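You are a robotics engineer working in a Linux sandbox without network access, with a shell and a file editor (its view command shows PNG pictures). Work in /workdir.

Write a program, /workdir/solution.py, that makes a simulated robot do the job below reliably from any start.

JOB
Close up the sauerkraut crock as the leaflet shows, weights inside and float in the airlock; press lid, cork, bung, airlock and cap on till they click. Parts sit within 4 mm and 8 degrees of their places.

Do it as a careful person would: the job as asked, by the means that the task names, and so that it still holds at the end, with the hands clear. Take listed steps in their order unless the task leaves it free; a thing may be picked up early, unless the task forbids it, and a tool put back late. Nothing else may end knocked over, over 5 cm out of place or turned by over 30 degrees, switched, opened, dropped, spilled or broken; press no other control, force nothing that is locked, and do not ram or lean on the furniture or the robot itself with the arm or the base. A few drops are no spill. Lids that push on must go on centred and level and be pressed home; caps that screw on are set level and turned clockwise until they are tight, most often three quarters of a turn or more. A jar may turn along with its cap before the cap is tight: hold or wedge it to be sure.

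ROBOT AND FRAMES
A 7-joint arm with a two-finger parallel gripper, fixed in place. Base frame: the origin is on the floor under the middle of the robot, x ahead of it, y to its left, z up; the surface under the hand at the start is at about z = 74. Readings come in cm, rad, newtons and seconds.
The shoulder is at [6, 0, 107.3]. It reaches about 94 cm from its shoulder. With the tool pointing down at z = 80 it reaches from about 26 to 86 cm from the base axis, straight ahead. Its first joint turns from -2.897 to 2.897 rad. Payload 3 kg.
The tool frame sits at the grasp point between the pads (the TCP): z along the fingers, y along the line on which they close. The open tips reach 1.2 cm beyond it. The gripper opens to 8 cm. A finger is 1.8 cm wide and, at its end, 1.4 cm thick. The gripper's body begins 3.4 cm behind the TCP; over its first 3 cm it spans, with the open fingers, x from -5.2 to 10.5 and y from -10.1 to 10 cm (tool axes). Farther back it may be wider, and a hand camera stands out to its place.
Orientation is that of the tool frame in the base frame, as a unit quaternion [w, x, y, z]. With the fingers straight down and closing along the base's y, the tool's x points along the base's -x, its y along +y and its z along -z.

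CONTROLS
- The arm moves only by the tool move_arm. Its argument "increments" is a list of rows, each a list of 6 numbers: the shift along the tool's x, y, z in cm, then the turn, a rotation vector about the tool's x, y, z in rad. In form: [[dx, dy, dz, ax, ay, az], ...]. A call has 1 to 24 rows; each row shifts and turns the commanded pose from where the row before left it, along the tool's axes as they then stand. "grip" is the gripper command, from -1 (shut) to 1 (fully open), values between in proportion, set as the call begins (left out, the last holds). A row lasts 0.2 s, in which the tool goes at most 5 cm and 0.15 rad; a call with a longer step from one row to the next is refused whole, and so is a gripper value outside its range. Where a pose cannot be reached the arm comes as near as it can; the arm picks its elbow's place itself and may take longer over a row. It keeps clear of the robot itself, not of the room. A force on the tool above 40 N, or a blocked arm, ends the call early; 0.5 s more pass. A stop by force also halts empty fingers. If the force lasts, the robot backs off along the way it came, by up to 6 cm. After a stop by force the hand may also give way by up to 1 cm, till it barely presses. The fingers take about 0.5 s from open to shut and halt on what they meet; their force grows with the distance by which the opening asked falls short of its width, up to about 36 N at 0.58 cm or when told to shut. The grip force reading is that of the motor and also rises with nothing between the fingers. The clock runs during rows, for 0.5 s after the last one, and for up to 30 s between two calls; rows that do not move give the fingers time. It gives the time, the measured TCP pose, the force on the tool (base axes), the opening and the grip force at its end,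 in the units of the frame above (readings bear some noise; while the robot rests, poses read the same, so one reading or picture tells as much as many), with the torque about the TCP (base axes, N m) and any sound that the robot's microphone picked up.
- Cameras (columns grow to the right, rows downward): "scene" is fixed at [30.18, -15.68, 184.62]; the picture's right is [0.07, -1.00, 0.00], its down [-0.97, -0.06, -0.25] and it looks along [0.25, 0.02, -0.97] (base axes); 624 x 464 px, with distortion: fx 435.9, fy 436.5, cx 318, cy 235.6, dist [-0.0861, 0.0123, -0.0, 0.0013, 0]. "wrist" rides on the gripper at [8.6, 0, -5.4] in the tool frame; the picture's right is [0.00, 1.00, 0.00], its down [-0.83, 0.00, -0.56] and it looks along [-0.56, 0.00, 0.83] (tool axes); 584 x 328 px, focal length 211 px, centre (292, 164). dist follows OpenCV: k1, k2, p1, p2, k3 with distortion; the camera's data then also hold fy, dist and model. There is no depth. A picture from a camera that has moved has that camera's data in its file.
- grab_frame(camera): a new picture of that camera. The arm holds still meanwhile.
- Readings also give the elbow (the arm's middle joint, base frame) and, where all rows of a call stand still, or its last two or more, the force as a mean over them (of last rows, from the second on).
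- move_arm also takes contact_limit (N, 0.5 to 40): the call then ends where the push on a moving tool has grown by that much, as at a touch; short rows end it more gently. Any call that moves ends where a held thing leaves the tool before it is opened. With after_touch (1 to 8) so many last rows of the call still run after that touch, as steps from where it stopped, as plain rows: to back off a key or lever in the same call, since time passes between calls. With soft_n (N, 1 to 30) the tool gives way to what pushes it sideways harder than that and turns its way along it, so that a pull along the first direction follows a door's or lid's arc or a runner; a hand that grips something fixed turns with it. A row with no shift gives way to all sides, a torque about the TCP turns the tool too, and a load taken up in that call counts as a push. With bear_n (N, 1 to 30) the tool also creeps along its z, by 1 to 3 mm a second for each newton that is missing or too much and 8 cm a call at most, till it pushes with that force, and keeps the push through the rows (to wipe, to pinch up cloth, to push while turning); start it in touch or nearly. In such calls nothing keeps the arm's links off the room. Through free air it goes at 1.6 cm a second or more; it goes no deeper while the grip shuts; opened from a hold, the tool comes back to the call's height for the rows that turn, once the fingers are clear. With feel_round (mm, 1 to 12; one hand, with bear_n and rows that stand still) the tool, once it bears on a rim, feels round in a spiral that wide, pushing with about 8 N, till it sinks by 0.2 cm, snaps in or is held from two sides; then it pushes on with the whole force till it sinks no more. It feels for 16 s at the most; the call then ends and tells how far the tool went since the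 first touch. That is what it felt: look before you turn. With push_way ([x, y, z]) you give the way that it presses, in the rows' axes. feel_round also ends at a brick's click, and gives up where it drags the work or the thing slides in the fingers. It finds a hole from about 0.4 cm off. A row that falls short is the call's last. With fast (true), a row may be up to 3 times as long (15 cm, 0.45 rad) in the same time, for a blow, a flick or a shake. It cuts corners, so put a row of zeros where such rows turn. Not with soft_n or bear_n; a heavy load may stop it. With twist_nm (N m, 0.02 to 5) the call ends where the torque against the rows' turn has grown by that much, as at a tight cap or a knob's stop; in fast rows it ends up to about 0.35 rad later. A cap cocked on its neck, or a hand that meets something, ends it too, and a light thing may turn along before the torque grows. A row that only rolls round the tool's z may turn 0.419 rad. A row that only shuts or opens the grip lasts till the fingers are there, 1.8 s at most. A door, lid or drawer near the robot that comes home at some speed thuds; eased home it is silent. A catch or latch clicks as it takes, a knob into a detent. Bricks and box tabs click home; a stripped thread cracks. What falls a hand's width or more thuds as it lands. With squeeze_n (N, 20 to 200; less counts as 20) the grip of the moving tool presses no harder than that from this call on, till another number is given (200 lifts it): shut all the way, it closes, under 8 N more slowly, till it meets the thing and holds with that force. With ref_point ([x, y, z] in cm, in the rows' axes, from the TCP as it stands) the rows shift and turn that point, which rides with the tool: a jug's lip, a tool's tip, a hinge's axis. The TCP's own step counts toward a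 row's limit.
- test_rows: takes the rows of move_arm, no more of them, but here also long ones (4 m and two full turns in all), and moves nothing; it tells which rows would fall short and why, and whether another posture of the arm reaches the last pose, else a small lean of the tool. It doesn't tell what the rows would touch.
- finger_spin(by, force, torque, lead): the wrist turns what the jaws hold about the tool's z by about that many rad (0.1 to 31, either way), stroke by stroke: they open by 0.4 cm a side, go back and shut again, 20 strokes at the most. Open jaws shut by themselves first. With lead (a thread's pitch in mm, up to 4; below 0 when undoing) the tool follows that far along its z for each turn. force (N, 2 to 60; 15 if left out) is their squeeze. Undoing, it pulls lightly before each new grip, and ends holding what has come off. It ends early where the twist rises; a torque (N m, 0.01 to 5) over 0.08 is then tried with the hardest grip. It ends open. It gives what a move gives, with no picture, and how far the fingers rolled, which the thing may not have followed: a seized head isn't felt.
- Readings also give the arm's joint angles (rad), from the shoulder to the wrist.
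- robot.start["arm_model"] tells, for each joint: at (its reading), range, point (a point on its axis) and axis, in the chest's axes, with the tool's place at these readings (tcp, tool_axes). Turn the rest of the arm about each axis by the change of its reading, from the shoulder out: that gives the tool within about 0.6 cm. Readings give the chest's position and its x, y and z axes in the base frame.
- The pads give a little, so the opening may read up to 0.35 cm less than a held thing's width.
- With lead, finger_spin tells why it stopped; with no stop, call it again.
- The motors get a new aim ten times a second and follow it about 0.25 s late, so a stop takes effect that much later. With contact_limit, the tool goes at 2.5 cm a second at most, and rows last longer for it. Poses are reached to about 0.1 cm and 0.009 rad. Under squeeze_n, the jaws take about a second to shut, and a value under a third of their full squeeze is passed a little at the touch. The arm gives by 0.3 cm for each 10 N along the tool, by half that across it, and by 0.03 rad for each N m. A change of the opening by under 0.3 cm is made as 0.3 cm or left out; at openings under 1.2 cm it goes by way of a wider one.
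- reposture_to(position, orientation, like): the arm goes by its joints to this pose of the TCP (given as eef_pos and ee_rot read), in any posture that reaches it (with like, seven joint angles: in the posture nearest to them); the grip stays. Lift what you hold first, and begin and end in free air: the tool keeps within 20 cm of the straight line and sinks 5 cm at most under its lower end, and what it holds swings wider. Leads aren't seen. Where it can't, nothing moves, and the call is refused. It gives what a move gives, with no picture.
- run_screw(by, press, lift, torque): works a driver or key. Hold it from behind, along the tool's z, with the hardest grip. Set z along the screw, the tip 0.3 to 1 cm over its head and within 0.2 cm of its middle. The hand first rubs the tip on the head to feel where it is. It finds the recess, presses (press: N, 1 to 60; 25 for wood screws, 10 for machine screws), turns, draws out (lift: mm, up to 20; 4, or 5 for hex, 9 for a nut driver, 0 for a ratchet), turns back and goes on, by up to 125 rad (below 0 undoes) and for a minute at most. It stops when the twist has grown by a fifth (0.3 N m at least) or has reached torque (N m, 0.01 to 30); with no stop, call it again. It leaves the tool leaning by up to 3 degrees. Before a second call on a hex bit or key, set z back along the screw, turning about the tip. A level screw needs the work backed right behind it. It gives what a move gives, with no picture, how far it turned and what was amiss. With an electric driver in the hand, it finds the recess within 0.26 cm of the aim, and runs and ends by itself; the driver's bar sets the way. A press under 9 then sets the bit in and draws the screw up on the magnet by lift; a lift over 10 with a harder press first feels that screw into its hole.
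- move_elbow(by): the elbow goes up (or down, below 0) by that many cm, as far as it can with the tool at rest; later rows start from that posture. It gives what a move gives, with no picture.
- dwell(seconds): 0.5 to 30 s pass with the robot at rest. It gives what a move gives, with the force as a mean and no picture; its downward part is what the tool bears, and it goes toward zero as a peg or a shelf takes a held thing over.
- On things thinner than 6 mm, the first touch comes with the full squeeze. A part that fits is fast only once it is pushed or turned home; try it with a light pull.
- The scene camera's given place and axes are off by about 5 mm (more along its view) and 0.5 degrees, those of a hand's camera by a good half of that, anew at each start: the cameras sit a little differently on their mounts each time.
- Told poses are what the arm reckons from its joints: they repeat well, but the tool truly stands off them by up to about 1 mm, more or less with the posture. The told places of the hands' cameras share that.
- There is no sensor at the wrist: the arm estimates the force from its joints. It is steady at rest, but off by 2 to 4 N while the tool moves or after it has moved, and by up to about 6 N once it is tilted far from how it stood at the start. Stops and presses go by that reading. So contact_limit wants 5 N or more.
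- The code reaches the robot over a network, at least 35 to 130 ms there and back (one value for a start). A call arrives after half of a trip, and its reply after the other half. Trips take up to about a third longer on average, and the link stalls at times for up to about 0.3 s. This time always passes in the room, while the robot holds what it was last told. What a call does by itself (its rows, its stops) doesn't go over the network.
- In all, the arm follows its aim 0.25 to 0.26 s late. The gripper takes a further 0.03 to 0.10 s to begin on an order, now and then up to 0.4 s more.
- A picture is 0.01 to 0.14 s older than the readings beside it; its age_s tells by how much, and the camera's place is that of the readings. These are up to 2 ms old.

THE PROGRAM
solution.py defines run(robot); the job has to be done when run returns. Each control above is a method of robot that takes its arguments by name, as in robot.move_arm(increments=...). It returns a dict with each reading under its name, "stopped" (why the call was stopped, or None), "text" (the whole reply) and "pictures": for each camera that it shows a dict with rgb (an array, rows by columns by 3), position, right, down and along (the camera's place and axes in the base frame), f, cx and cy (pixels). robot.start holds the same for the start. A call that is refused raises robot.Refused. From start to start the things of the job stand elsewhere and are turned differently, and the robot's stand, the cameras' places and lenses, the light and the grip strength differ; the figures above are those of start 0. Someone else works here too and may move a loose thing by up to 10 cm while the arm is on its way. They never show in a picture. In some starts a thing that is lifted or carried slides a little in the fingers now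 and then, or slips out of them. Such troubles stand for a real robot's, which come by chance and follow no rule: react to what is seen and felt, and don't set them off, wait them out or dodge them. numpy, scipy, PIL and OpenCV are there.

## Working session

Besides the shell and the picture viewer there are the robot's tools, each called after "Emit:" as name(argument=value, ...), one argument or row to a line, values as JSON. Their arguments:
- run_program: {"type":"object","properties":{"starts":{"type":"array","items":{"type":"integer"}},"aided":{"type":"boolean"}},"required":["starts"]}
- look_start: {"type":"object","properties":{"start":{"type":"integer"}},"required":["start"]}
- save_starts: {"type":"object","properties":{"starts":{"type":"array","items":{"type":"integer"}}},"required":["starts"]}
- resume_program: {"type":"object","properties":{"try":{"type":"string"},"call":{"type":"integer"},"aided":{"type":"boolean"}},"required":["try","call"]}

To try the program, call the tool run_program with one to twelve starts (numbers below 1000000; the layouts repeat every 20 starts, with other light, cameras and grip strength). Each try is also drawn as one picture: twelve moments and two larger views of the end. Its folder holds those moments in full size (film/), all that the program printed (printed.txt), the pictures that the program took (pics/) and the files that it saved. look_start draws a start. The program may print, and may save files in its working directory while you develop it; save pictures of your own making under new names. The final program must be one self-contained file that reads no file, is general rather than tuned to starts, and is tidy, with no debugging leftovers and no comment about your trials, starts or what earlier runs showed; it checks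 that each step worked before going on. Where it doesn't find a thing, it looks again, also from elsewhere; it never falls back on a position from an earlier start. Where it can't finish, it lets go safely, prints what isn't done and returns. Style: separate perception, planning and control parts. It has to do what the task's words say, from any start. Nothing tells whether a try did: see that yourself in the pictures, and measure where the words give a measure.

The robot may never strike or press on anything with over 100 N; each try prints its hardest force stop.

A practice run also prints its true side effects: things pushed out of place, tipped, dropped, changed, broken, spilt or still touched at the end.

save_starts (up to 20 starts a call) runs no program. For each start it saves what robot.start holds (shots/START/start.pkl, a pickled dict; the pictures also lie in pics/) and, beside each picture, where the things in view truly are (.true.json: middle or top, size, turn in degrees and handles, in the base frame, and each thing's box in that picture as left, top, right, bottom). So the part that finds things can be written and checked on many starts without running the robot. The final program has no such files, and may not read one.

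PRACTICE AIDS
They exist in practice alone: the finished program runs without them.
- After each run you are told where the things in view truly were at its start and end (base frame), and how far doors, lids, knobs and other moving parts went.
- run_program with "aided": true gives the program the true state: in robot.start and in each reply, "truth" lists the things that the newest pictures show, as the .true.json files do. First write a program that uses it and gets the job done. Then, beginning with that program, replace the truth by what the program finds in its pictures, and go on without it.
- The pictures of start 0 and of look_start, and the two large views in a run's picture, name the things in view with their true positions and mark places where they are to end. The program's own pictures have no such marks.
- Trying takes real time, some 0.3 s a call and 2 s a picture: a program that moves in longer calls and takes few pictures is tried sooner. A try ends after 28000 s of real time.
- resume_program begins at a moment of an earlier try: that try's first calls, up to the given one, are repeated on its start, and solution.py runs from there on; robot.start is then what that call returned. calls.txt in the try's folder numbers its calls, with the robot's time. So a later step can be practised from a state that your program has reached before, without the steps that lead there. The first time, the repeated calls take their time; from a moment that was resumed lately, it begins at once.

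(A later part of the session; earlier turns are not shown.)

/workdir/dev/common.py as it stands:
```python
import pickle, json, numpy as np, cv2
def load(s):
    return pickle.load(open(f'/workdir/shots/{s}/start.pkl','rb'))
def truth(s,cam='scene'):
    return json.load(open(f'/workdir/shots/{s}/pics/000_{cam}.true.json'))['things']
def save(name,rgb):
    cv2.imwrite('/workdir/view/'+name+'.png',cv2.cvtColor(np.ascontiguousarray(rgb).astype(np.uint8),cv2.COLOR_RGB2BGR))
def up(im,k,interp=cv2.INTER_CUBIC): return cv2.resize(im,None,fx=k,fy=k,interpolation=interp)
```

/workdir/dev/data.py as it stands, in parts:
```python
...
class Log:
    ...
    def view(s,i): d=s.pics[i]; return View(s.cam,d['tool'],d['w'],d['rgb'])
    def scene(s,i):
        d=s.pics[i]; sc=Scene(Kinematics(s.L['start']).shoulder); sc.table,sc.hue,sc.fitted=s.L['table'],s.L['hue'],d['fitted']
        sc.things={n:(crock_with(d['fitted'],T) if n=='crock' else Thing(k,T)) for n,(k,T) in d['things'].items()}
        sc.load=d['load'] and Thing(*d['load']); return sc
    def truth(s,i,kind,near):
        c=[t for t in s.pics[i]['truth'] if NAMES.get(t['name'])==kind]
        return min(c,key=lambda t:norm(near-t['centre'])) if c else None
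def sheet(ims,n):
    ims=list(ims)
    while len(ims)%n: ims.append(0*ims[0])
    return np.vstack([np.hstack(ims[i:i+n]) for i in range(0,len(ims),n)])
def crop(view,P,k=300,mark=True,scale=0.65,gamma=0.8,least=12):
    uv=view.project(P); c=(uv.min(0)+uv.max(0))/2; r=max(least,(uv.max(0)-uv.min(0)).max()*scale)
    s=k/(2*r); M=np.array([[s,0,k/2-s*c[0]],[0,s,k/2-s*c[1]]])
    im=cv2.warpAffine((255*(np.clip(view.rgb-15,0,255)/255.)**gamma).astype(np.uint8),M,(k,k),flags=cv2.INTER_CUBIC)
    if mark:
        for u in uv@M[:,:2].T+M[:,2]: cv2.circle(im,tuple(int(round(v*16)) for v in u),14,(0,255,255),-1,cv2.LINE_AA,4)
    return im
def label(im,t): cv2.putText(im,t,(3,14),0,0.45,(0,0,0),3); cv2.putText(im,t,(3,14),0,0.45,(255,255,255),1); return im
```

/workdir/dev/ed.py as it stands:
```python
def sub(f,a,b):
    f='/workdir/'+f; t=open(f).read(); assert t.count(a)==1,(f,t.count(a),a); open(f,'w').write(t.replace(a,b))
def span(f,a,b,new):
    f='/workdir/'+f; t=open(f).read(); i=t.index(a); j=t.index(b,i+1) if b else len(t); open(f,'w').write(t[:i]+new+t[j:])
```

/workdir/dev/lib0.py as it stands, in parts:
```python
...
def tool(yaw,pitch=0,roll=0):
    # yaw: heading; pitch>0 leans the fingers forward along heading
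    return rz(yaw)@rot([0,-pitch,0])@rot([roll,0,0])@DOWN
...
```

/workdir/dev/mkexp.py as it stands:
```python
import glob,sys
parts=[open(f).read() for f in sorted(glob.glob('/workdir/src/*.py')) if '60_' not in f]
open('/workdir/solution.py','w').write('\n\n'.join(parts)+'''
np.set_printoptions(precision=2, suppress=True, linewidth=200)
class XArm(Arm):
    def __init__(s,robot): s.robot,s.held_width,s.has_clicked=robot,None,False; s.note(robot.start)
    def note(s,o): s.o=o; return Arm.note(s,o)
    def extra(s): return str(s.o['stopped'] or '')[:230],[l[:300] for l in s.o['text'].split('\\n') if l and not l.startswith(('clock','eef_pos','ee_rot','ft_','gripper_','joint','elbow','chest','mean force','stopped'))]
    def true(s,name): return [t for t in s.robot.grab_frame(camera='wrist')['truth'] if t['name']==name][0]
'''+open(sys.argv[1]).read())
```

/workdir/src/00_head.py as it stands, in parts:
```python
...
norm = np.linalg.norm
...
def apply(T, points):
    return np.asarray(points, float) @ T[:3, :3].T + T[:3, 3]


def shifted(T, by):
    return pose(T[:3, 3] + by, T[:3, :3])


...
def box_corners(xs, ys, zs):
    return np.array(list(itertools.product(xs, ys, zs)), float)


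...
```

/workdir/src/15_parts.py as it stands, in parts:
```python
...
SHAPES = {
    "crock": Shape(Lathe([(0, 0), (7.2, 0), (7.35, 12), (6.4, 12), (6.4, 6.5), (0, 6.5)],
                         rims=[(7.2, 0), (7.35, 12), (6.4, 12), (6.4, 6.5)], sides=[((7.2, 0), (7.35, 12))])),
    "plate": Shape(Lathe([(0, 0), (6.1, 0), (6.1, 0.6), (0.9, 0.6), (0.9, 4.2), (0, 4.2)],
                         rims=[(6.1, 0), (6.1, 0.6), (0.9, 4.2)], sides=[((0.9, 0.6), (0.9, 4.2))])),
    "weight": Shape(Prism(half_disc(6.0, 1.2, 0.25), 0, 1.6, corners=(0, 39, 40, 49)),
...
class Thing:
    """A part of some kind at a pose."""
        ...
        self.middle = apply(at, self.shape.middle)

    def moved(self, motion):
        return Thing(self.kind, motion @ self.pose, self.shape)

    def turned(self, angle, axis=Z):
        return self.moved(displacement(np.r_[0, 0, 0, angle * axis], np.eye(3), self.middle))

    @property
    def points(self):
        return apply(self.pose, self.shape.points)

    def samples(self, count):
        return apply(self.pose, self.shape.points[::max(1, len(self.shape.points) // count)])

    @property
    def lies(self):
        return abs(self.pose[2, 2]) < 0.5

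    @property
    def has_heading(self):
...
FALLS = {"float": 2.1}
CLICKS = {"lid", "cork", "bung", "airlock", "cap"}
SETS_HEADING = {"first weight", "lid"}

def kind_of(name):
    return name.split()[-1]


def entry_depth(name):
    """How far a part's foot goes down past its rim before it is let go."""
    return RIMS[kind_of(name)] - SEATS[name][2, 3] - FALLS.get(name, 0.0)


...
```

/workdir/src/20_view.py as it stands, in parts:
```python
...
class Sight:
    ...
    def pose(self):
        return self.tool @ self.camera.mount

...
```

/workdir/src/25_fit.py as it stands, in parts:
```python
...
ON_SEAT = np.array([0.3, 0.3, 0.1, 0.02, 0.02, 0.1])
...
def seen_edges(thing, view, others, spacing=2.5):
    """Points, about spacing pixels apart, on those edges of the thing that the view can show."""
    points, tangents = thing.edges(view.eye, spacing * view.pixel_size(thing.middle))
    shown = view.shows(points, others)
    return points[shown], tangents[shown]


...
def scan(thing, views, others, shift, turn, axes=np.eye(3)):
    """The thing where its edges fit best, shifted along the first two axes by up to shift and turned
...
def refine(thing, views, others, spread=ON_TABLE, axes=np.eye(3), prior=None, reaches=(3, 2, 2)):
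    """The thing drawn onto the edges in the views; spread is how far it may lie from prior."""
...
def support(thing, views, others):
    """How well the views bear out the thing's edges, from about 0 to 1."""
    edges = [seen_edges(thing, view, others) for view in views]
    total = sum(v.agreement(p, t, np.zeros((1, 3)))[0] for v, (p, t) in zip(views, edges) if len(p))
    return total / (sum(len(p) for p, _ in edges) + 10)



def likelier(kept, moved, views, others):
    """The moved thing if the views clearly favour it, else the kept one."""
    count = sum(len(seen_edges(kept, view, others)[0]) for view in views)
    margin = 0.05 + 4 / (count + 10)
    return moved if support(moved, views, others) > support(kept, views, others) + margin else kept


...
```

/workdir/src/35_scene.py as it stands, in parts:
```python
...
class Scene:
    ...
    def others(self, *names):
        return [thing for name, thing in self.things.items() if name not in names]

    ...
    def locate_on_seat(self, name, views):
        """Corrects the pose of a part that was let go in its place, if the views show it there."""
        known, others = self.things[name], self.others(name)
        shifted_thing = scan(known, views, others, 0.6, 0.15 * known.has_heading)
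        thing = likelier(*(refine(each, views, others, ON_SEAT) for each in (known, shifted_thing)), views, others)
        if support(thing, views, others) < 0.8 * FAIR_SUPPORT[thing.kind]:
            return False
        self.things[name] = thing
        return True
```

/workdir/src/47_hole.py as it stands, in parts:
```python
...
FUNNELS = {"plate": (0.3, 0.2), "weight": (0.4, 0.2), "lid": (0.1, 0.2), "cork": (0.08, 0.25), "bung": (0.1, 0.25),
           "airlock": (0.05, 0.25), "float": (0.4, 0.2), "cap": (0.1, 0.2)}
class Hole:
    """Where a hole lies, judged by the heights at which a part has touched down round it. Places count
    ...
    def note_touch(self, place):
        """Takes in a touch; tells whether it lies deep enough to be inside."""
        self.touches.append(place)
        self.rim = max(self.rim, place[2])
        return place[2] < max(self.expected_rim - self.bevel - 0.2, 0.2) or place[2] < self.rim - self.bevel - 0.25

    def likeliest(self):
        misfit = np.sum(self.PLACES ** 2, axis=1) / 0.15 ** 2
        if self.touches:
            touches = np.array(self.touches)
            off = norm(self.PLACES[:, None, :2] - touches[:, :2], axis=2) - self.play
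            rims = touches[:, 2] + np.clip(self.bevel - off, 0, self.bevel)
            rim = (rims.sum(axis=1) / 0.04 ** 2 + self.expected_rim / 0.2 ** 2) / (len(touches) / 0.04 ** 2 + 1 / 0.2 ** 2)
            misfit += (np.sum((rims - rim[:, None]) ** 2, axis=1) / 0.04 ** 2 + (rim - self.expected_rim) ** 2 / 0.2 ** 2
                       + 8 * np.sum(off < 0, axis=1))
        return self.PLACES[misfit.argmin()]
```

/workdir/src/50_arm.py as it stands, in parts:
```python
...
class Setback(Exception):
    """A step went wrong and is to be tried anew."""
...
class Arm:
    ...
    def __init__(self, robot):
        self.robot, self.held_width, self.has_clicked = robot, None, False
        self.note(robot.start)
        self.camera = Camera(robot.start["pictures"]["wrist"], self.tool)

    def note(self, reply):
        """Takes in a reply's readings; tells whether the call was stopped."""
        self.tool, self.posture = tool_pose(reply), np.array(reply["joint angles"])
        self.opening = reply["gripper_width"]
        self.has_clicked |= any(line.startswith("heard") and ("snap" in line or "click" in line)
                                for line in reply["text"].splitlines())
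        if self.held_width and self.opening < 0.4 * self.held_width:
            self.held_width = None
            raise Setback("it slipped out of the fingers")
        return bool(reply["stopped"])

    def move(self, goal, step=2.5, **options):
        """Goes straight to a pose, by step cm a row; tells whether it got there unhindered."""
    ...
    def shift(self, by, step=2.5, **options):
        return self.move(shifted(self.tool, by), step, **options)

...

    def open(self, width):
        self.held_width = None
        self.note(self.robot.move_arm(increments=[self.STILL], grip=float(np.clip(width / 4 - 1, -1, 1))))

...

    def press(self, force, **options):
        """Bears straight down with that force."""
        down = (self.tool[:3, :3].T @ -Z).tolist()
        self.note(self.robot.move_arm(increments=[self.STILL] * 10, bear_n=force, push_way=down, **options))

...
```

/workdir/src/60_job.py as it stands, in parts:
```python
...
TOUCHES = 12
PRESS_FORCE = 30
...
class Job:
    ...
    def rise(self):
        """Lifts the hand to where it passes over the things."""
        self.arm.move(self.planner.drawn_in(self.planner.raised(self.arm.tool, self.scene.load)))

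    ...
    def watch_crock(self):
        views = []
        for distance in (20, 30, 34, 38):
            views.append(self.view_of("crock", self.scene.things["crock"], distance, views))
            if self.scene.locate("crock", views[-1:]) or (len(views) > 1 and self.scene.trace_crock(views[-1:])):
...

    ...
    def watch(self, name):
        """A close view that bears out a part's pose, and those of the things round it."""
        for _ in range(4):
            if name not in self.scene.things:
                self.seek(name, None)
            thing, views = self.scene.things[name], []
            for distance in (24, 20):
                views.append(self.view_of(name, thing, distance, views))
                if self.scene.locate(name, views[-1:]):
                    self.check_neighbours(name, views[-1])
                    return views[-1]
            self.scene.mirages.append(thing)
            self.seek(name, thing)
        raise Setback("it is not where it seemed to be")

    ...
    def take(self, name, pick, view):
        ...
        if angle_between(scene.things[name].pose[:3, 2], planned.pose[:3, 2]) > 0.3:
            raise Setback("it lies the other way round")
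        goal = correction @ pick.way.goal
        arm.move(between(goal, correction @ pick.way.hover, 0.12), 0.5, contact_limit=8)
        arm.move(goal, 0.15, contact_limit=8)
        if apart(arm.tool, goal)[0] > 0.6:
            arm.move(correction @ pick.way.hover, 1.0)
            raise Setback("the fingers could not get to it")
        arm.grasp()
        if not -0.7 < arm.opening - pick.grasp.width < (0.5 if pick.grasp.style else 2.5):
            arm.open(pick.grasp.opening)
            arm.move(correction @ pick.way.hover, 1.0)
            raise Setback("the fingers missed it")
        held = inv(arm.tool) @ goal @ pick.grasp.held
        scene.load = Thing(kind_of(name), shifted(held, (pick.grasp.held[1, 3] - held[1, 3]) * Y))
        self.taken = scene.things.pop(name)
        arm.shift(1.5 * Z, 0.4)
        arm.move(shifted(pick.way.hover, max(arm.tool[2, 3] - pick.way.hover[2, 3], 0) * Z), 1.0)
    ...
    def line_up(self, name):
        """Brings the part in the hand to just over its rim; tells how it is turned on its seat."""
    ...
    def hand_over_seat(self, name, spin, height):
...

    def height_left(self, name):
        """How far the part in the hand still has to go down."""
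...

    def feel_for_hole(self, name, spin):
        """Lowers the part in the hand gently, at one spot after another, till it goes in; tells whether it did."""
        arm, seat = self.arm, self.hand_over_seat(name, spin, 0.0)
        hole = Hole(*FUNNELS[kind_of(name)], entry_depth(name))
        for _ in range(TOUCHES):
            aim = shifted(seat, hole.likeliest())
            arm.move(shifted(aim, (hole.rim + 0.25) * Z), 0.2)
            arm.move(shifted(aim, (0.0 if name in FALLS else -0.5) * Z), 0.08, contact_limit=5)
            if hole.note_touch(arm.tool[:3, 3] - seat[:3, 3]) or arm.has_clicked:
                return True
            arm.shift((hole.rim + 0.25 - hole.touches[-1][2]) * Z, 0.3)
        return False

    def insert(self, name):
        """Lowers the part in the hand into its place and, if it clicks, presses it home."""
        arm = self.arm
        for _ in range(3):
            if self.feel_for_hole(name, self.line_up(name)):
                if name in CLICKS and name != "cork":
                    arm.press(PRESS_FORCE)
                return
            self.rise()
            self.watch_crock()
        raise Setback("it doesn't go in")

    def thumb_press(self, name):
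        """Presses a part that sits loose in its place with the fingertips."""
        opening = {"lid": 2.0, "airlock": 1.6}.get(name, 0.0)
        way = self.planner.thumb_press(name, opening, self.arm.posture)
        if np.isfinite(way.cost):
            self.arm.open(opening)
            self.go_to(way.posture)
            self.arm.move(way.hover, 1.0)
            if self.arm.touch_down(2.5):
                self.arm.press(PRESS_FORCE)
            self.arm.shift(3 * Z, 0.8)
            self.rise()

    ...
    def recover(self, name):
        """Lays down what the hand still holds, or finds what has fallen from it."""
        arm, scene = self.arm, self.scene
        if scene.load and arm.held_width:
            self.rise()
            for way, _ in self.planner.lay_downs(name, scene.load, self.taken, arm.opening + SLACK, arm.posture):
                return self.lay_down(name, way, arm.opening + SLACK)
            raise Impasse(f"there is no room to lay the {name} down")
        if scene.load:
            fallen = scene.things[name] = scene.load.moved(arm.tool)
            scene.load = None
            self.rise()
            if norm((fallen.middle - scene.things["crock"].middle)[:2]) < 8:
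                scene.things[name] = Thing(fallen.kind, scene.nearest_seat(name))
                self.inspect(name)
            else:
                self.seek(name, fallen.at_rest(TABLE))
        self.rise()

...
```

```bash
cd /workdir; cat > /tmp/ed1.py <<'EOF'
import sys; sys.path.insert(0,'dev')
from ed import sub, span
f='src/50_arm.py'
sub(f,'''self.robot, self.held_width, self.has_clicked = robot, None, False''','''self.robot, self.lost_below, self.has_clicked = robot, 0.0, False''')
sub(f,'''        if self.held_width and self.opening < 0.4 * self.held_width:
            self.held_width = None
            raise Setback("it slipped out of the fingers")
''','''        if self.holds and (self.opening < self.lost_below or "left the tool" in str(reply["stopped"])):
            self.lost_below = 0.0
            raise Setback("it slipped out of the fingers")
''')
sub(f,'''    def note(self, reply):''','''    @property
    def holds(self):
        return self.lost_below > 0

    def note(self, reply):''')
span(f,'''    def open(self, width):''','''    def press(self, force''','''    def set_jaws(self, width, **options):
        self.note(self.robot.move_arm(increments=[self.STILL], grip=float(np.clip(width / 4 - 1, -1, 1)), **options))

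    def open(self, width):
        self.lost_below = 0.0
        self.set_jaws(width)

    def grasp(self, gently=False):
        """Shuts the jaws on a part. A gentle grip stays just under the part's width, since jaws that go
        on closing shoot a small tapered part away once it slips."""
        self.lost_below = 0.0
        self.set_jaws(0.0, squeeze_n=20 if gently else 200)
        width, asked = self.opening, 0.0
        if gently and width > 1.5:
            asked = width - 0.3
            self.set_jaws(asked)
        self.lost_below = asked + 0.3 * (width - asked) + 0.01

    def touch_down(self, depth):
        """Lowers the hand gently by at most depth; tells whether it met something. The force reading
        drifts, so a touch counts only if the next push gets no further."""
        goal, height = shifted(self.tool, -depth * Z), np.inf
        while not self.move(goal, 0.15, contact_limit=7):
            if height - self.tool[2, 3] < 0.15:
                return True
            height = self.tool[2, 3]
        return False

''')
f='src/60_job.py'
sub(f,"arm.grasp()\n","arm.grasp(gently=name in SMALL)\n")
sub(f,"if scene.load and arm.held_width:","if scene.load and arm.holds:")
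sub(f,'''            thing, views = self.scene.things[name], []
''','''            thing, views = self.scene.things[name], []
''')
sub(f,'''        """A close view that bears out a part's pose, and those of the things round it."""
        for _ in range(4):''','''        """A close view that bears out a part's pose, and those of the things round it."""
        doubted = []
        for _ in range(4):''')
sub(f,'''            self.scene.mirages.append(thing)
''','''            if any(norm(thing.middle - earlier.middle) < 2 for earlier in doubted):
                self.scene.mirages.append(thing)
            doubted.append(thing)
''')
sub(f,'''0.08, contact_limit=5)''','''0.08, contact_limit=6)''')
span(f,'''    def feel_for_hole(self''','''    def thumb_press(self''','''    def feel_for_hole(self, name, spin):
        """Lowers the part in the hand gently, at one spot after another, till it goes in; tells whether it did."""
        arm, seat = self.arm, self.hand_over_seat(name, spin, 0.0)
        hole = Hole(*FUNNELS[kind_of(name)], entry_depth(name))
        for _ in range(TOUCHES):
            aim = shifted(seat, hole.likeliest())
            arm.move(shifted(aim, (hole.rim + 0.25) * Z), 0.2)
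            arm.move(shifted(aim, max(hole.rim - 1.5, 0.0 if name in FALLS else -0.5) * Z), 0.08, contact_limit=6)
            if hole.note_touch(arm.tool[:3, 3] - seat[:3, 3]) or arm.has_clicked:
                return True
            arm.shift((hole.rim + 0.25 - hole.touches[-1][2]) * Z, 0.3)
        return False

    def send_home(self, name):
        """Takes a part that has entered its hole the rest of the way; tells whether it may be let go.
        The cork turns over in the pads when it is pushed, so the fingertips press it afterwards."""
        if name in FALLS or name == "cork":
            return True
        if name in CLICKS:
            self.arm.grasp()
            self.arm.press(PRESS_FORCE)
            return True
        self.arm.touch_down(self.height_left(name) + 0.6)
        return self.height_left(name) < 0.5

    def insert(self, name):
        for _ in range(3):
            if self.feel_for_hole(name, self.line_up(name)) and self.send_home(name):
                return
            self.arm.shift((entry_depth(name) + 1 - self.height_left(name)) * Z, 0.5)
            self.rise()
            self.watch_crock()
        raise Setback("it doesn't go in")

''')
sub('src/15_parts.py','''SETS_HEADING =''','''SMALL = {"cork", "bung", "airlock", "float", "cap"}
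SETS_HEADING =''')
f='src/35_scene.py'
span(f,'''        known, others = self.things[name], self.others(name)
        shifted_thing''','''        if support(thing, views, others) < 0.8''','''        known, others = self.things[name], self.others(name)
        sunk = known.moved(pose((self.seat(name)[2, 3] - known.pose[2, 3]) * Z))
        thing = refine(known, views, others, ON_SEAT)
        for guess in (known, sunk):
            found = refine(scan(guess, views, others, 0.6, 0.15 * known.has_heading), views, others, ON_SEAT)
            thing = likelier(thing, found, views, others)
''')
f='src/47_hole.py'
span(f,'''            rim = (rims.sum''','''        return self.PLACES[misfit''','''            rim = (rims.sum(axis=1) + 0.04 * self.expected_rim) / (len(touches) + 0.04)
            scatter = np.sum((rims - rim[:, None]) ** 2, axis=1) + 0.04 * (rim - self.expected_rim) ** 2
            misfit += scatter / 0.04 ** 2 + 8 * np.sum(off < 0, axis=1)
''')
sub('dev/mkexp.py','s.robot,s.held_width,s.has_clicked=robot,None,False','s.robot,s.lost_below,s.has_clicked=robot,0.0,False')
EOF
python /tmp/ed1.py; python dev/build.py dev; tail -20 src/47_hole.py; sed -n '/def locate_on_seat/,$p' src/35_scene.py
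```

```text
1989 lines; long: []
    def __init__(self, play, bevel, rim):
        self.play, self.bevel, self.expected_rim, self.rim = play, bevel, rim, rim
        self.touches = []

    def note_touch(self, place):
        """Takes in a touch; tells whether it lies deep enough to be inside."""
        self.touches.append(place)
        self.rim = max(self.rim, place[2])
        return place[2] < max(self.expected_rim - self.bevel - 0.2, 0.2) or place[2] < self.rim - self.bevel - 0.25

    def likeliest(self):
        misfit = np.sum(self.PLACES ** 2, axis=1) / 0.15 ** 2
        if self.touches:
            touches = np.array(self.touches)
            off = norm(self.PLACES[:, None, :2] - touches[:, :2], axis=2) - self.play
            rims = touches[:, 2] + np.clip(self.bevel - off, 0, self.bevel)
            rim = (rims.sum(axis=1) + 0.04 * self.expected_rim) / (len(touches) + 0.04)
            scatter = np.sum((rims - rim[:, None]) ** 2, axis=1) + 0.04 * (rim - self.expected_rim) ** 2
            misfit += scatter / 0.04 ** 2 + 8 * np.sum(off < 0, axis=1)
        return self.PLACES[misfit.argmin()]
    def locate_on_seat(self, name, views):
        """Corrects the pose of a part that was let go in its place, if the views show it there."""
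        known, others = self.things[name], self.others(name)
        sunk = known.moved(pose((self.seat(name)[2, 3] - known.pose[2, 3]) * Z))
        thing = refine(known, views, others, ON_SEAT)
        for guess in (known, sunk):
            found = refine(scan(guess, views, others, 0.6, 0.15 * known.has_heading), views, others, ON_SEAT)
            thing = likelier(thing, found, views, others)
        if support(thing, views, others) < 0.8 * FAIR_SUPPORT[thing.kind]:
            return False
        self.things[name] = thing
        return True
```

Emit:
run_program(
  starts=[3,5],
  aided=true,
)

```text
start 3: the program ran to its end; ended at 613 s after 422 calls; force stops 0; side effects: none; picture: runs/021_start3/film.png
truly, at the start (base frame, cm): sauerkraut crock middle [64.9, -4.7, 80.0], turned -103.0 degrees; cabbage plate middle [45.2, -16.3, 76.1], turned -35.0 degrees; crock weight middle [71.2, -40.2, 75.6], turned 173.0 degrees; crock weight middle [72.3, -27.9, 75.6], turned -82.0 degrees; airlock float middle [51.2, 9.8, 75.5], turned -71.0 degrees; crock lid middle [66.6, 14.5, 75.8], turned -98.0 degrees; cork middle [47.8, 20.2, 74.9], turned -163.0 degrees; rubber bung middle [88.5, 20.1, 75.5], turned -149.0 degrees; airlock middle [55.6, 31.9, 75.8], turned -16.0 degrees; airlock cap middle [74.1, 42.1, 74.6], turned -132.0 degrees; airlock stand middle [72.0, 31.0, 75.3], turned -90.0 degrees
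truly, at the end (base frame, cm): sauerkraut crock middle [64.9, -4.7, 80.0], turned -103.0 degrees; airlock float middle [64.9, -4.5, 94.1], turned -104.0 degrees; crock lid middle [64.9, -4.7, 87.0], turned -120.0 degrees; cork middle [62.5, -9.0, 88.4], turned -138.0 degrees; rubber bung middle [64.9, -4.7, 88.8], turned 166.0 degrees; airlock middle [64.9, -4.7, 92.5], turned 115.0 degrees; airlock cap middle [74.1, 42.1, 74.6], turned -132.0 degrees
Stopped: the float is nowhere to be seen. Not fitted: float, cap.
calls 422 pics 82 clock 612.9

start 5: the program ran to its end; ended at 579 s after 419 calls; force stops 0; side effects: none; picture: runs/021_start5/film.png
truly, at the start (base frame, cm): sauerkraut crock middle [56.2, -3.6, 80.0], turned -90.0 degrees; cabbage plate middle [51.9, -26.6, 76.1], turned 76.0 degrees; crock weight middle [60.0, -43.1, 75.6], turned -152.0 degrees; crock weight middle [70.8, -17.9, 75.6], turned 84.0 degrees; airlock float middle [63.4, 32.2, 75.5], turned 156.0 degrees; crock lid middle [59.9, 17.6, 75.8], turned -92.0 degrees; cork middle [45.9, 37.3, 74.9], turned 175.0 degrees; rubber bung middle [46.4, 21.2, 75.5], turned 66.0 degrees; airlock middle [74.9, 3.5, 75.8], turned 26.0 degrees; airlock cap middle [72.6, 46.6, 74.6], turned 28.0 degrees; airlock stand middle [72.0, 36.0, 75.3], turned -90.0 degrees
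truly, at the end (base frame, cm): sauerkraut crock middle [56.2, -3.6, 80.0], turned -90.0 degrees; airlock float middle [56.2, -3.7, 94.1], turned 125.0 degrees; crock lid middle [56.2, -3.6, 87.0], turned -121.0 degrees; cork middle [53.7, -7.8, 88.4], turned -76.0 degrees; airlock middle [56.2, -3.6, 92.5], turned 66.0 degrees; airlock cap middle [72.6, 46.6, 74.6], turned 28.0 degrees
Stopped: the float is nowhere to be seen. Not fitted: float, cap.
calls 419 pics 86 clock 578.5
```

```bash
cd /workdir; dev/tr 021_start3 | grep -v "^[0-9]* < locate \|direct_pick" | sed -n '14,150p' | cut -c1-150
```

```text
 cork err [-0.14 -0.1 0.03] tilt 85.0/85 yaw 19/-163.0
28 > fit plate
31 > take plate
43 > insert plate
43 > line_up plate
45 < follow_load None held [0.03 -0. 3.21] err [-0.06 0.07 0.02] tilt 0.7/0 yaw 0/-34.0 sup 0.79
49 < follow_load None held [0.04 -0.01 3.21] err [-0.13 0.05 0.03] tilt 0.2/1 yaw 15/-19.0 sup 0.76
52 < follow_load None held [0.03 -0. 3.23] err [-0.11 0.12 0.02] tilt 0.6/1 yaw 15/-19.0 sup 0.78
52 < line_up plate 0.26179938779915135 left 6.38
52 > feel_for_hole plate
54 < note_touch [0.04 0.02 4.1 ] rim 5.60 True
54 > send_home plate
56 . move 8 {'contact_limit': 7} p [65.06 -4.65 83.67] F [-1. 0. 2.] w 1.77 TOUCH a 
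57 . move 5 {'contact_limit': 7} p [65.02 -4.64 83.66] F [-0. 1. 1.] w 1.74 TOUCH a 
57 < insert plate None left -0.01
57 > let_go plate
60 > secure plate
60 > inspect plate
64 < locate_on_seat plate True err [-0.04 0.15 -0.06] tilt 0.5/0 yaw 15/-18.0 off [0.08 0.03 -0.07] sup [0.74] n [238]
64 < secure plate True 
64 > fit first weight
67 > take first weight
80 > insert first weight
80 > line_up first weight
82 < follow_load None held [3.03 0.01 2.89] err [0.15 0.16 0.02] tilt 0.9/0 yaw -80/-81.0 sup 0.62
86 < follow_load None held [3.03 -0.01 2.85] err [0.11 0.13 0.04] tilt 0.3/0 yaw -60/-61.0 sup 0.61
89 < follow_load None held [3.03 -0.01 2.85] err [0.01 0.12 0.08] tilt 0.3/0 yaw -60/-60.0 sup 0.61
89 < line_up first weight -1.0471975511965965 left 5.95
89 > feel_for_hole first weight
91 < note_touch [0.02 -0.02 3.51] rim 5.10 True
91 > send_home first weight
93 . move 4 {'contact_limit': 7} p [67.52 -3.2 83.87] F [-1. -0. -2.] w 1.17 TOUCH a 
94 . move 5 {'contact_limit': 7} p [67.52 -3.18 83.86] F [-2. -0. -0.] w 1.17 TOUCH a 
94 < insert first weight None left 0.02
94 > let_go first weight
97 > secure first weight
97 > inspect first weight
101 < locate_on_seat first weight True err [-0.08 0.07 0.04] tilt 1.4/0 yaw -61/-61.0 off [-0.08 -0.02 0.1 ] sup [0.55] n [233]
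101 < secure first weight True 
101 > fit second weight
104 > take second weight
118 > insert second weight
118 > line_up second weight
120 < follow_load None held [-3.11 -0.03 2.91] err [0.07 0.15 0.02] tilt 0.4/0 yaw 173/173.0 sup 0.64
125 < follow_load None held [-3.07 -0.04 2.98] err [0.09 0.06 0.04] tilt 1.5/0 yaw 119/119.0 sup 0.68
128 < follow_load None held [-3.07 -0.04 2.99] err [0. 0.11 0.06] tilt 0.3/2 yaw 119/119.0 sup 0.65
128 < line_up second weight 0.0 left 5.87
128 > feel_for_hole second weight
130 < note_touch [0.08 0.03 3.52] rim 5.10 True
130 > send_home second weight
132 . move 4 {'contact_limit': 7} p [62.1 -6.2 83.89] F [-1. 0. 1.] w 1.17 TOUCH a 
133 . move 5 {'contact_limit': 7} p [62.05 -6.21 83.88] F [-2. -0. 0.] w 1.17 TOUCH a 
133 < insert second weight None left 0.09
133 > let_go second weight
136 > secure second weight
136 > inspect second weight
139 < locate_on_seat second weight True err [-0.04 0.03 0.08] tilt 1.4/0 yaw 120/120.0 off [-0.11 0.02 0.07] sup [0.56] n [234]
139 < secure second weight True 
139 > fit lid
142 > take lid
153 > insert lid
153 > line_up lid
155 < follow_load None held [-0. 0.01 3.06] err [-0.08 0.03 -0. ] tilt 0.1/0 yaw -99/-99.0 sup 0.70
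159 < follow_load None held [-0. 0.02 3.07] err [-0.01 0.03 0.05] tilt 0.4/0 yaw -121/-121.0 sup 0.64
162 < follow_load None held [-0. 0.02 3.07] err [-0.04 0.04 -0.02] tilt 0.5/0 yaw -120/-120.0 sup 0.65
162 < line_up lid -1.0471975511965965 left 1.62
162 > feel_for_hole lid
164 . move 19 {'contact_limit': 6} p [64.98 -4.68 88.4 ] F [-1. -2. 0.] w 4.39 TOUCH 
164 < note_touch [0.12 0.01 0.17] rim 0.80 True
164 > send_home lid
166 . move 10 {'bear_n': 30} p [64.93 -4.65 88.3 ] F [-13. 1. 28.] w 4.39 ['heard: snap']
166 < insert lid None left 0.07
166 > let_go lid
169 > secure lid
169 > inspect lid
173 < locate_on_seat lid True err [0.09 -0.01 0.03] tilt 0.5/0 yaw -121/-121.0 off [0.15 -0.02 0.07] sup [0.83] n [420]
173 < secure lid True 
173 > fit cork
176 > take cork
189 > insert cork
189 > line_up cork
191 < follow_load None held [-2.22 0.04 1.33] err [0. 0.01 0.05] tilt 84.5/85 yaw 16/176.0 sup 0.46
199 < follow_load None held [-2.23 0.01 1.28] err [-0.08 0.06 0.06] tilt 0.9/1 yaw 44/-138.0 sup 0.45
202 < follow_load None held [-2.24 0.04 1.25] err [-0. 0.06 0.08] tilt 1.0/0 yaw 44/-138.0 sup 0.50
202 < line_up cork 2.8797932657906475 left 1.73
202 > feel_for_hole cork
204 . move 22 {'contact_limit': 6} p [62.13 -9.09 89.82] F [-2. 2. -1.] w 1.95 TOUCH 
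204 < note_touch [0.06 0.02 0.19] rim 0.95 True
204 > send_home cork
204 < insert cork None left 0.19
204 > let_go cork
207 > secure cork
207 > inspect cork
211 < locate_on_seat cork True err [0.09 0.16 0.14] tilt 0.1/0 yaw 44/-138.0 off [0.05 -0.02 0.18] sup [0.35] n [29]
211 > thumb_press cork
215 . move 17 {'contact_limit': 7} p [62.52 -8.82 91.16] F [-0. -0. 2.] w 0.0 TOUCH 
216 . move 6 {'contact_limit': 7} p [62.52 -8.81 91.16] F [0. -0. 2.] w 0.0 TOUCH a 
217 . move 10 {'bear_n': 30} p [62.55 -8.84 91.01] F [-7. 1. 29.] w 0.0 ['heard: snap']
219 > inspect cork
222 < locate_on_seat cork True err [-0. 0.17 0.23] tilt 0.1/0 yaw 44/-138.0 off [0.03 -0.04 0.17] sup [0.31] n [29]
222 < secure cork True 
222 > fit bung
228 > take bung
240 > insert bung
240 > line_up bung
242 < follow_load None held [-1.44 -0.01 2.93] err [-0.06 0.06 -0.04] tilt 1.1/0 yaw 0/-149.0 sup 0.67
247 < follow_load None held [-1.45 -0.01 2.93] err [-0.06 0.12 -0.03] tilt 0.2/1 yaw -45/165.0 sup 0.66
250 < follow_load None held [-1.43 0. 2.96] err [-0.03 0.1 -0.02] tilt 0.2/1 yaw -46/164.0 sup 0.74
250 < line_up bung 1.3089969389957492 left 2.21
250 > feel_for_hole bung
252 . move 22 {'contact_limit': 6} p [65.03 -4.71 91.75] F [-1. -0. -0.] w 2.52 TOUCH 
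252 < note_touch [0.01 0.03 1.14] rim 1.45 False
255 . move 23 {'contact_limit': 6} p [64.97 -4.71 91.72] F [-1. 1. 1.] w 2.52 TOUCH 
255 < note_touch [-0.05 0.03 1.11] rim 1.45 False
258 . move 23 {'contact_limit': 6} p [64.95 -4.77 91.77] F [-1. -1. 1.] w 2.52 TOUCH 
258 < note_touch [-0.07 -0.03 1.16] rim 1.45 False
261 < note_touch [-0.08 0.07 0.05] rim 1.45 True
261 > send_home bung
263 . move 10 {'bear_n': 30} p [64.99 -4.68 90.39] F [-8. -4. 31.] w 2.52 ['heard: snap']
263 < insert bung None left -0.22
263 > let_go bung
266 > secure bung
266 > inspect bung
269 < locate_on_seat bung True err [0.08 0.01 -0.24] tilt 0.7/0 yaw -45/166.0 off [-0.02 0.05 -0.26] sup [0.8] n [52]
269 < secure bung True 
269 > fit airlock
272 > take airlock
286 > insert airlock
286 > line_up airlock
288 < follow_load None held [-4.95 0. 4.01] err [0.12 -0.1 -0.57] tilt 81.2/90 yaw 77/-17.0 sup 0.64
294 < follow_load None held [-4.93 0. 4.04] err [-0.01 -0.6 -0.07] tilt 0.2/9 yaw -75/115.0 sup 0.60
297 < follow_load None held [-5.37 0.01 2.94] err [0.01 0.04 0.07] tilt 7.9/9 yaw -75/115.0 sup 0.71
297 < line_up airlock 0.7853981633974505 left 2.66
297 > feel_for_hole airlock
299 < note_touch [-0.06 -0.06 0.37] rim 1.75 True
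299 > send_home airlock
301 . move 10 {'bear_n': 30} p [65. -3.92 94.62] F [-5. 5. 31.] w 3.41 ['heard: snap']
```

```bash
cd /workdir; cat dev/data.py | tail -40; grep -n "fit float" -A60 runs/021_start3/trace.txt | grep "pic\|inspect\|let_go\|line_up" | head -20
```

```text
import sys,glob,os,time; sys.path.insert(0,'/workdir/dev')
from common import *
for f in sorted(glob.glob('/workdir/src/*.py')): exec(compile(open(f).read(),f,'exec'))
np.set_printoptions(precision=3,suppress=True,linewidth=200)
NAMES={'sauerkraut crock':'crock','cabbage plate':'plate','crock weight':'weight','airlock float':'float','crock lid':'lid','cork':'cork','rubber bung':'bung','airlock':'airlock','airlock cap':'cap','airlock stand':'stand','leaflet':'leaflet'}
NOMINAL=pose([8.62,0,-5.44],np.array([[0,1,0],[-.8272,0,-.5619],[-.5619,0,.8272]]).T)
def survey_log(s): return pickle.load(open(glob.glob(f'/workdir/runs/01[12]_start{s}/log.pkl')[0],'rb'))
def truths(L):
    out={}
    for d in L:
        for t in d['truth'] or []: out[(NAMES[t['name']],round(t['centre'][0]),round(t['centre'][1]))]=t
    return [(k[0],t) for k,t in out.items()]
def camera_of(d,mount):
    c=Camera(d,pose(d['p'],d['R'])); c.mount=mount; return c
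def mk(d,mount): return View(camera_of(d,mount),pose(d['p'],d['R']),d['w'],d['rgb'])
class Log:
        s.path=glob.glob(f'/workdir/runs/{path}*')[0] if not os.path.isdir(path) else path
        L=pickle.load(open(s.path+'/log.pkl','rb')); s.pics=L['pics']; s.L=L
        s.cam=Camera.__new__(Camera); vars(s.cam).update(L['camera'])
    def view(s,i): d=s.pics[i]; return View(s.cam,d['tool'],d['w'],d['rgb'])
    def scene(s,i):
        d=s.pics[i]; sc=Scene(Kinematics(s.L['start']).shoulder); sc.table,sc.hue,sc.fitted=s.L['table'],s.L['hue'],d['fitted']
        sc.things={n:(crock_with(d['fitted'],T) if n=='crock' else Thing(k,T)) for n,(k,T) in d['things'].items()}
        sc.load=d['load'] and Thing(*d['load']); return sc
    def truth(s,i,kind,near):
        c=[t for t in s.pics[i]['truth'] if NAMES.get(t['name'])==kind]
        return min(c,key=lambda t:norm(near-t['centre'])) if c else None
def sheet(ims,n):
    ims=list(ims)
    while len(ims)%n: ims.append(0*ims[0])
    return np.vstack([np.hstack(ims[i:i+n]) for i in range(0,len(ims),n)])
def crop(view,P,k=300,mark=True,scale=0.65,gamma=0.8,least=12):
    uv=view.project(P); c=(uv.min(0)+uv.max(0))/2; r=max(least,(uv.max(0)-uv.min(0)).max()*scale)
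    s=k/(2*r); M=np.array([[s,0,k/2-s*c[0]],[0,s,k/2-s*c[1]]])
    im=cv2.warpAffine((255*(np.clip(view.rgb-15,0,255)/255.)**gamma).astype(np.uint8),M,(k,k),flags=cv2.INTER_CUBIC)
    if mark:
        for u in uv@M[:,:2].T+M[:,2]: cv2.circle(im,tuple(int(round(v*16)) for v in u),14,(0,255,255),-1,cv2.LINE_AA,4)
    return im
def label(im,t): cv2.putText(im,t,(3,14),0,0.45,(0,0,0),3); cv2.putText(im,t,(3,14),0,0.45,(255,255,255),1); return im
478- 310  462.1       pic 52
481- 310  462.1     < picks float (0s) [0.38 0.42 0.42]
482- 310  462.1     < direct_pick float (0s) 0.7 [-12.   0.]
487- 315  469.5       pic 53
497- 322  481.9     > line_up float
498- 324  483.0       pic 54
502- 328  488.1       pic 55
506- 331  490.6       pic 56
509- 331  490.6     < line_up float (1s) 1.5707963267948992 left 2.66
516- 333  497.3   > let_go float
521- 336  500.6     > inspect float
523- 339  503.1       pic 57
527- 342  506.1       pic 58
532- 345  509.8         pic 59
```

```bash
cd /workdir; dev/tr 021_start3 301 346 | cut -c1-150; cat > dev/v4.py <<'EOF'
from data import *
ims=[]
for run,idx in (('021_start3',None),('021_start5',None)):
    L=Log(run)
    ii=[i for i,d in enumerate(L.pics) if 'airlock' in d['fitted'] and (d['load'] or ('float' in d['things'] and d['things']['float'][1][2,3]>85))]
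    for i in ii[-4:]:
        v=L.view(i); sc=L.scene(i)
        P=apply(sc.seat('airlock'),SHAPES['airlock'].points[::400])
        P=apply(sc.seat('airlock'),box_corners([-2,2],[-2,2],[2,9]))
        ims.append(label(crop(v,P,300,False,0.55),f'{run} {i}'))
cv2.imwrite('/workdir/view/t.png',sheet(ims,4)[...,::-1])
EOF
cd dev; python v4.py
```

```text
301 . move 10 {'bear_n': 30} p [65. -3.92 94.62] F [-5. 5. 31.] w 3.41 ['heard: snap']
301 < insert airlock None left 0.02
301 > let_go airlock
304 > secure airlock
304 > inspect airlock
307 < locate crock True err [0.02 -0.1 0.05] tilt 0.0/0 yaw -120/-103.0 sup [0.68] n [269]
307 < locate_on_seat airlock True err [0.01 -0.05 0.07] tilt 0.5/0 yaw -75/115.0 off [-0.01 0.01 0.02] sup [0.57] n [52]
307 < secure airlock True 
307 > fit float
310 < locate float True err [-0.03 -0.06 0. ] tilt 0.0/0 yaw -0/-71.0 sup [0.67] n [24]
310 < direct_pick float 0.7 [-12. 0.]
310 > take float
315 < locate float True err [0.01 -0.03 0. ] tilt 0.0/0 yaw -0/-71.0 sup [0.67 0.8 ] n [24, 80]
322 > insert float
322 > line_up float
324 < follow_load None held [-1. -0.01 3.76] err [0.12 0.27 -0.42] tilt 8.0/0 yaw -0/-71.0 sup 0.70
328 < follow_load None held [-1.01 -0.01 3.74] err [0.28 0.25 -0.35] tilt 0.7/8 yaw -30/-101.0 sup 0.59
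328 < locate crock True err [-0.09 -0.02 0.04] tilt 0.0/0 yaw -120/-103.0 sup [0.64] n [437]
331 < follow_load None held [-1.02 -0. 3.73] err [0.25 0.25 -0.31] tilt 0.5/7 yaw -30/-101.0 sup 0.48
331 < locate crock True err [-0.08 0.01 0.03] tilt 0.0/0 yaw -120/-103.0 sup [0.64] n [474]
331 < line_up float 1.5707963267948992 left 2.66
331 > feel_for_hole float
333 < note_touch [0.06 -0.04 0.29] rim 1.80 True
333 > send_home float
333 < insert float None left 0.29
333 > let_go float
336 > secure float
336 > inspect float
339 < locate crock True err [-0.01 -0.08 0.06] tilt 0.0/0 yaw -120/-103.0 sup [0.67] n [351]
339 < locate_on_seat float False err [-0.02 -0.23 0.32] tilt 0.0/0 yaw -30/-104.0 off [-0.01 0.06 0.26] sup [0.] n [0]
342 < locate crock True err [-0.04 -0.08 0. ] tilt 0.0/0 yaw -121/-103.0 sup [0.67 0.6 ] n [350, 344]
342 < locate_on_seat float False err [-0.02 -0.23 0.32] tilt 0.0/0 yaw -30/-104.0 off [0.01 0.05 0.32] sup [0. 0.] n [0, 0]
342 > seek float
345 < search 
 float NONE
```

View /workdir/view/t.png

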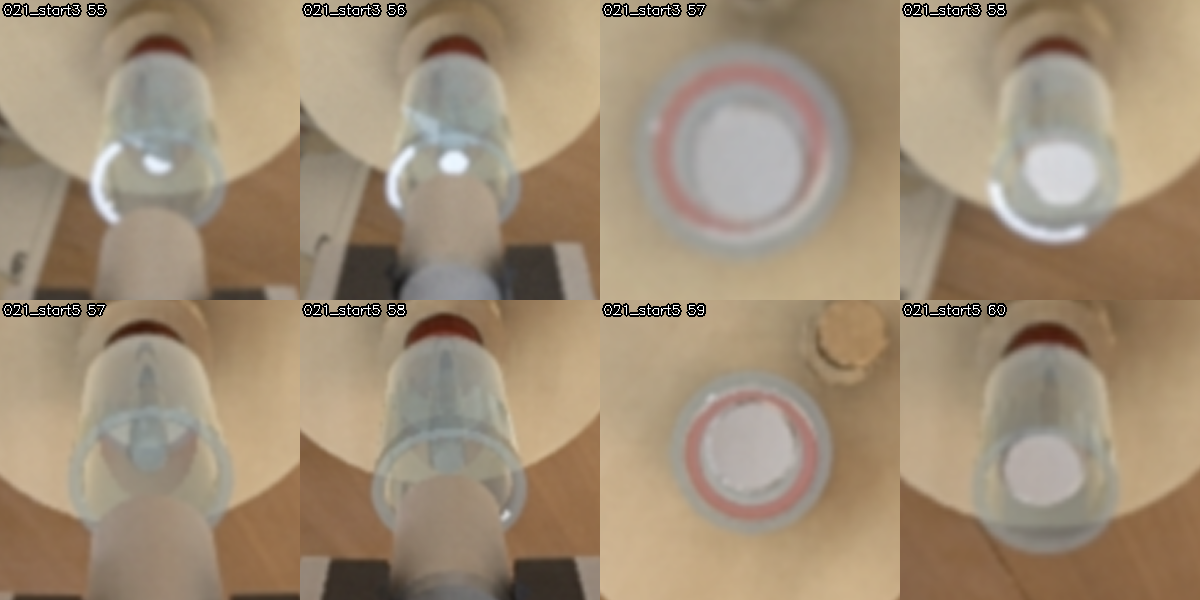

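```bash
cd /workdir; cat dev/held.py dev/v3.py; sed -n '/^class Lathe/,/^class Prism/p' src/10_shapes.py; sed -n '/^def plug/,$p;/^def collar/,/^$/p' src/10_shapes.py
```

```text
from data import *
for p in sys.argv[1:]:
    L=Log(p); print(L.path)
    for i,d in enumerate(L.pics):
        if d['load']:
            th=Thing(*d['load']); t=L.truth(i,th.kind,th.moved(d['tool']).middle)
            if t: print(i,d['call'],th.kind,'true held mid',apply(inv(d['tool']),t['centre']).round(2),'prior',th.middle.round(2),'g',(d['tool'][:3,:3].T@-Z).round(2),'tilt',t['tilt'],'yaw-tool %.0f'%np.degrees(wrap(np.radians(t['yaw'])-heading(d['tool'][:3,1]))),'w',d['w'])
from data import *
L=Log(sys.argv[1]); ims=[]
for i in map(int,sys.argv[2:]):
    v=L.view(i); sc=L.scene(i); a=sc.load.moved(v.tool); sc.follow_load(v); th=sc.load.moved(v.tool)
    P=seen_edges(th,v,[],3)[0]
    ims+= [crop(v,P,400,False,0.9),crop(v,P,400,True,0.9)]
save('t',np.vstack([np.hstack(ims[::2]),np.hstack(ims[1::2])]))
class Lathe:
    """A solid of revolution. profile runs from the axis over the outside and back to the axis, as
    (radius, height); rims are the circles and sides the stretches that show as edges."""

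    def __init__(self, profile, rims, sides=(), at=(0.0, 0.0)):
        self.profile, self.rims, self.sides = np.array(profile, float), rims, sides
        self.at = np.array([at[0], at[1], 0.0])
        self.section = Section(np.vstack([self.profile, self.profile[::-1] * [-1, 1]]))

    def contains(self, p):
        return self.section.contains(np.hypot(p[..., 0] - self.at[0], p[..., 1] - self.at[1]), p[..., 2])

    def edges(self, eye, step):
        eye = eye - self.at
        found = [ring_points(r, z, step) for r, z in self.rims]
        for (r0, z0), (r1, z1) in self.sides:
            cosine = (r0 + (r1 - r0) * (eye[2] - z0) / (z1 - z0)) / (np.hypot(eye[0], eye[1]) + 1e-9)
            if abs(cosine) < 0.98:
                for sign in (-1, 1):
                    out = level(heading(eye) + sign * np.arccos(cosine))
                    found.append(line_points(r0 * out + z0 * Z, r1 * out + z1 * Z, step))
        points, tangents = joined(found)
        return points + self.at, tangents

    def surface(self, step):
        places = [p for a, b in zip(self.profile, self.profile[1:]) for p in line_points(a, b, step)[0]]
        return np.vstack([ring_points(r, z, step)[0] for r, z in places + list(self.profile)]) + self.at


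class Prism:
def plug(foot, top, height, bore=0.0):
    """A tapered plug, narrow end down."""
    profile = [(bore, 0), (foot, 0), (top, height), (bore, height)]
    rims = [(foot, 0), (top, height)] + ([(bore, height)] if bore else [])
    return Lathe(profile, rims, [((foot, 0), (top, height))])


def collar(radius, bore, low, high, floor, at=(0.0, 0.0)):
def collar(radius, bore, low, high, floor, at=(0.0, 0.0)):
    profile = [(0, floor - 0.2), (radius, floor - 0.2), (radius, high), (bore, high), (bore, floor), (0, floor)]
    profile = [(0, floor - 0.2), (radius, floor - 0.2), (radius, high), (bore, high), (bore, floor), (0, floor)]
    return Lathe(profile, [(radius, high), (bore, high)], [((radius, low), (radius, high))], at)
    return Lathe(profile, [(radius, high), (bore, high)], [((radius, low), (radius, high))], at)
```

```bash
cd /workdir/dev; python held.py 021_start3 021_start5 | grep -v "plate\|weight\|lid" | cut -c1-150; cat > v5.py <<'EOF'
from data import *
# overlay of the load moved to its true middle (orientation: upright or lying as the truth tells)
ims=[]
for run,i in [a.split(':') for a in sys.argv[1:]]:
    L=Log(run); i=int(i); v=L.view(i); sc=L.scene(i); a=sc.load.moved(v.tool)
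    t=L.truth(i,a.kind,a.middle)
    first=[d for d in L.pics[:i+1] if d['load'] and d['load'][0]==a.kind][0]
    a=Thing(*first['load']).moved(v.tool); a=a.moved(pose(np.array(t['centre'])-a.middle))
    P=seen_edges(a,v,[],3)[0]
    ims+= [label(crop(v,P,300,False,0.8),f'{run} {i}'),label(crop(v,P,300,True,0.8),f'{support(a,[v],sc.others()):.2f}')]
save('t',np.vstack([np.hstack(ims[::2]),np.hstack(ims[1::2])]))
EOF
python v5.py 021_start3:47 021_start3:49 021_start3:54 021_start5:56 021_start5:58
```

```text
/workdir/runs/021_start3
35 191 cork true held mid [-0.95  0.05  0.91] prior [-0.93 -0.    0.94] g [ 0.26 -0.    0.97] tilt 85 yaw-tool -110 w 1.95
36 199 cork true held mid [-1.02  0.1   0.87] prior [-0.96  0.04  0.86] g [-0.94  0.01  0.35] tilt 1 yaw-tool -92 w 1.95
37 202 cork true held mid [-1.06  0.09  0.81] prior [-0.97  0.    0.83] g [-0.94  0.    0.34] tilt 0 yaw-tool -92 w 1.95
42 242 bung true held mid [-0.74  0.05  1.61] prior [-0.79  0.    1.67] g [-0.4  -0.    0.92] tilt 0 yaw-tool -59 w 2.29
43 247 bung true held mid [-0.69  0.03  1.65] prior [-0.81 -0.01  1.62] g [-0.43 -0.    0.9 ] tilt 1 yaw-tool -60 w 2.29
44 250 bung true held mid [-0.72  0.05  1.67] prior [-0.82 -0.01  1.62] g [-0.42 -0.    0.91] tilt 1 yaw-tool -60 w 2.52
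48 288 airlock true held mid [-1.6   0.01  1.48] prior [-1.58 -0.01  1.46] g [ 0.33 -0.27  0.91] tilt 90 yaw-tool -0 w 3.43
49 294 airlock true held mid [-1.67 -0.    1.52] prior [-1.46 -0.    2.06] g [-0.87  0.    0.49] tilt 9 yaw-tool -64 w 3.43
50 297 airlock true held mid [-1.67  0.01  1.56] prior [-1.44 -0.    2.08] g [-0.88  0.01  0.48] tilt 9 yaw-tool -64 w 3.43
54 324 float true held mid [-0.51 -0.04  1.92] prior [-0.43  0.    1.98] g [-0.21  0.    0.98] tilt 0 yaw-tool 139 w 2.13
55 328 float true held mid [-0.49 -0.09  1.92] prior [-0.88 -0.    2.26] g [-0.08  0.    1.  ] tilt 8 yaw-tool 139 w 2.13
56 331 float true held mid [-0.51 -0.1   1.96] prior [-0.88 -0.01  2.24] g [-0.09 -0.01  1.  ] tilt 7 yaw-tool 139 w 2.13
/workdir/runs/021_start5
36 189 cork true held mid [-0.8   0.03  0.86] prior [-0.89 -0.    0.93] g [0.26 0.   0.97] tilt 85 yaw-tool -66 w 1.94
37 196 cork true held mid [-0.86  0.04  0.87] prior [-0.91 -0.06  0.9 ] g [-0.94  0.01  0.34] tilt 1 yaw-tool -88 w 1.94
38 199 cork true held mid [-0.9   0.04  0.88] prior [-0.9  -0.07  0.91] g [-0.94 -0.    0.33] tilt 1 yaw-tool -88 w 1.94
43 244 bung true held mid [-0.35 -0.01  1.64] prior [-0.37 -0.    1.69] g [-0.21  0.    0.98] tilt 0 yaw-tool -24 w 2.34
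44 248 bung true held mid [-0.31 -0.06  1.71] prior [-0.39 -0.    1.65] g [-0.21  0.    0.98] tilt 0 yaw-tool -24 w 2.34
45 251 bung true held mid [-0.31  0.01  1.7 ] prior [-0.4  -0.01  1.65] g [-0.22  0.    0.97] tilt 1 yaw-tool -24 w 2.52
49 278 airlock true held mid [-1.8  0.   0.7] prior [-1.86 -0.02  0.74] g [0.34 0.   0.94] tilt 90 yaw-tool 0 w 3.49
50 281 airlock true held mid [-1.81  0.05  0.74] prior [-1.86  0.04  0.75] g [-0.2  -0.    0.98] tilt 58 yaw-tool -75 w 3.49
51 288 airlock true held mid [-1.83  0.04  0.71] prior [-1.86  0.04  0.75] g [-0.94  0.01  0.35] tilt 0 yaw-tool -82 w 3.49
52 291 airlock true held mid [-1.87  0.06  0.72] prior [-1.87  0.03  0.73] g [-0.94  0.01  0.34] tilt 0 yaw-tool -82 w 3.49
56 318 float true held mid [-0.53 -0.01  1.96] prior [-0.54  0.    1.95] g [-0.21  0.    0.98] tilt 0 yaw-tool -24 w 2.1
57 322 float true held mid [-0.55  0.05  1.93] prior [-0.54  0.    1.95] g [-0.22 -0.01  0.98] tilt 1 yaw-tool -24 w 2.1
58 325 float true held mid [-0.49  0.    1.85] prior [-0.96  0.01  2.24] g [-0.11 -0.    0.99] tilt 6 yaw-tool -24 w 2.1Traceback (most recent call last):
  File "/workdir/dev/v5.py", line 5, in <module>
    L=Log(run); i=int(i); v=L.view(i); sc=L.scene(i); a=sc.load.moved(v.tool)
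                                                        ^^^^^^^^^^^^^
AttributeError: 'NoneType' object has no attribute 'moved'
```

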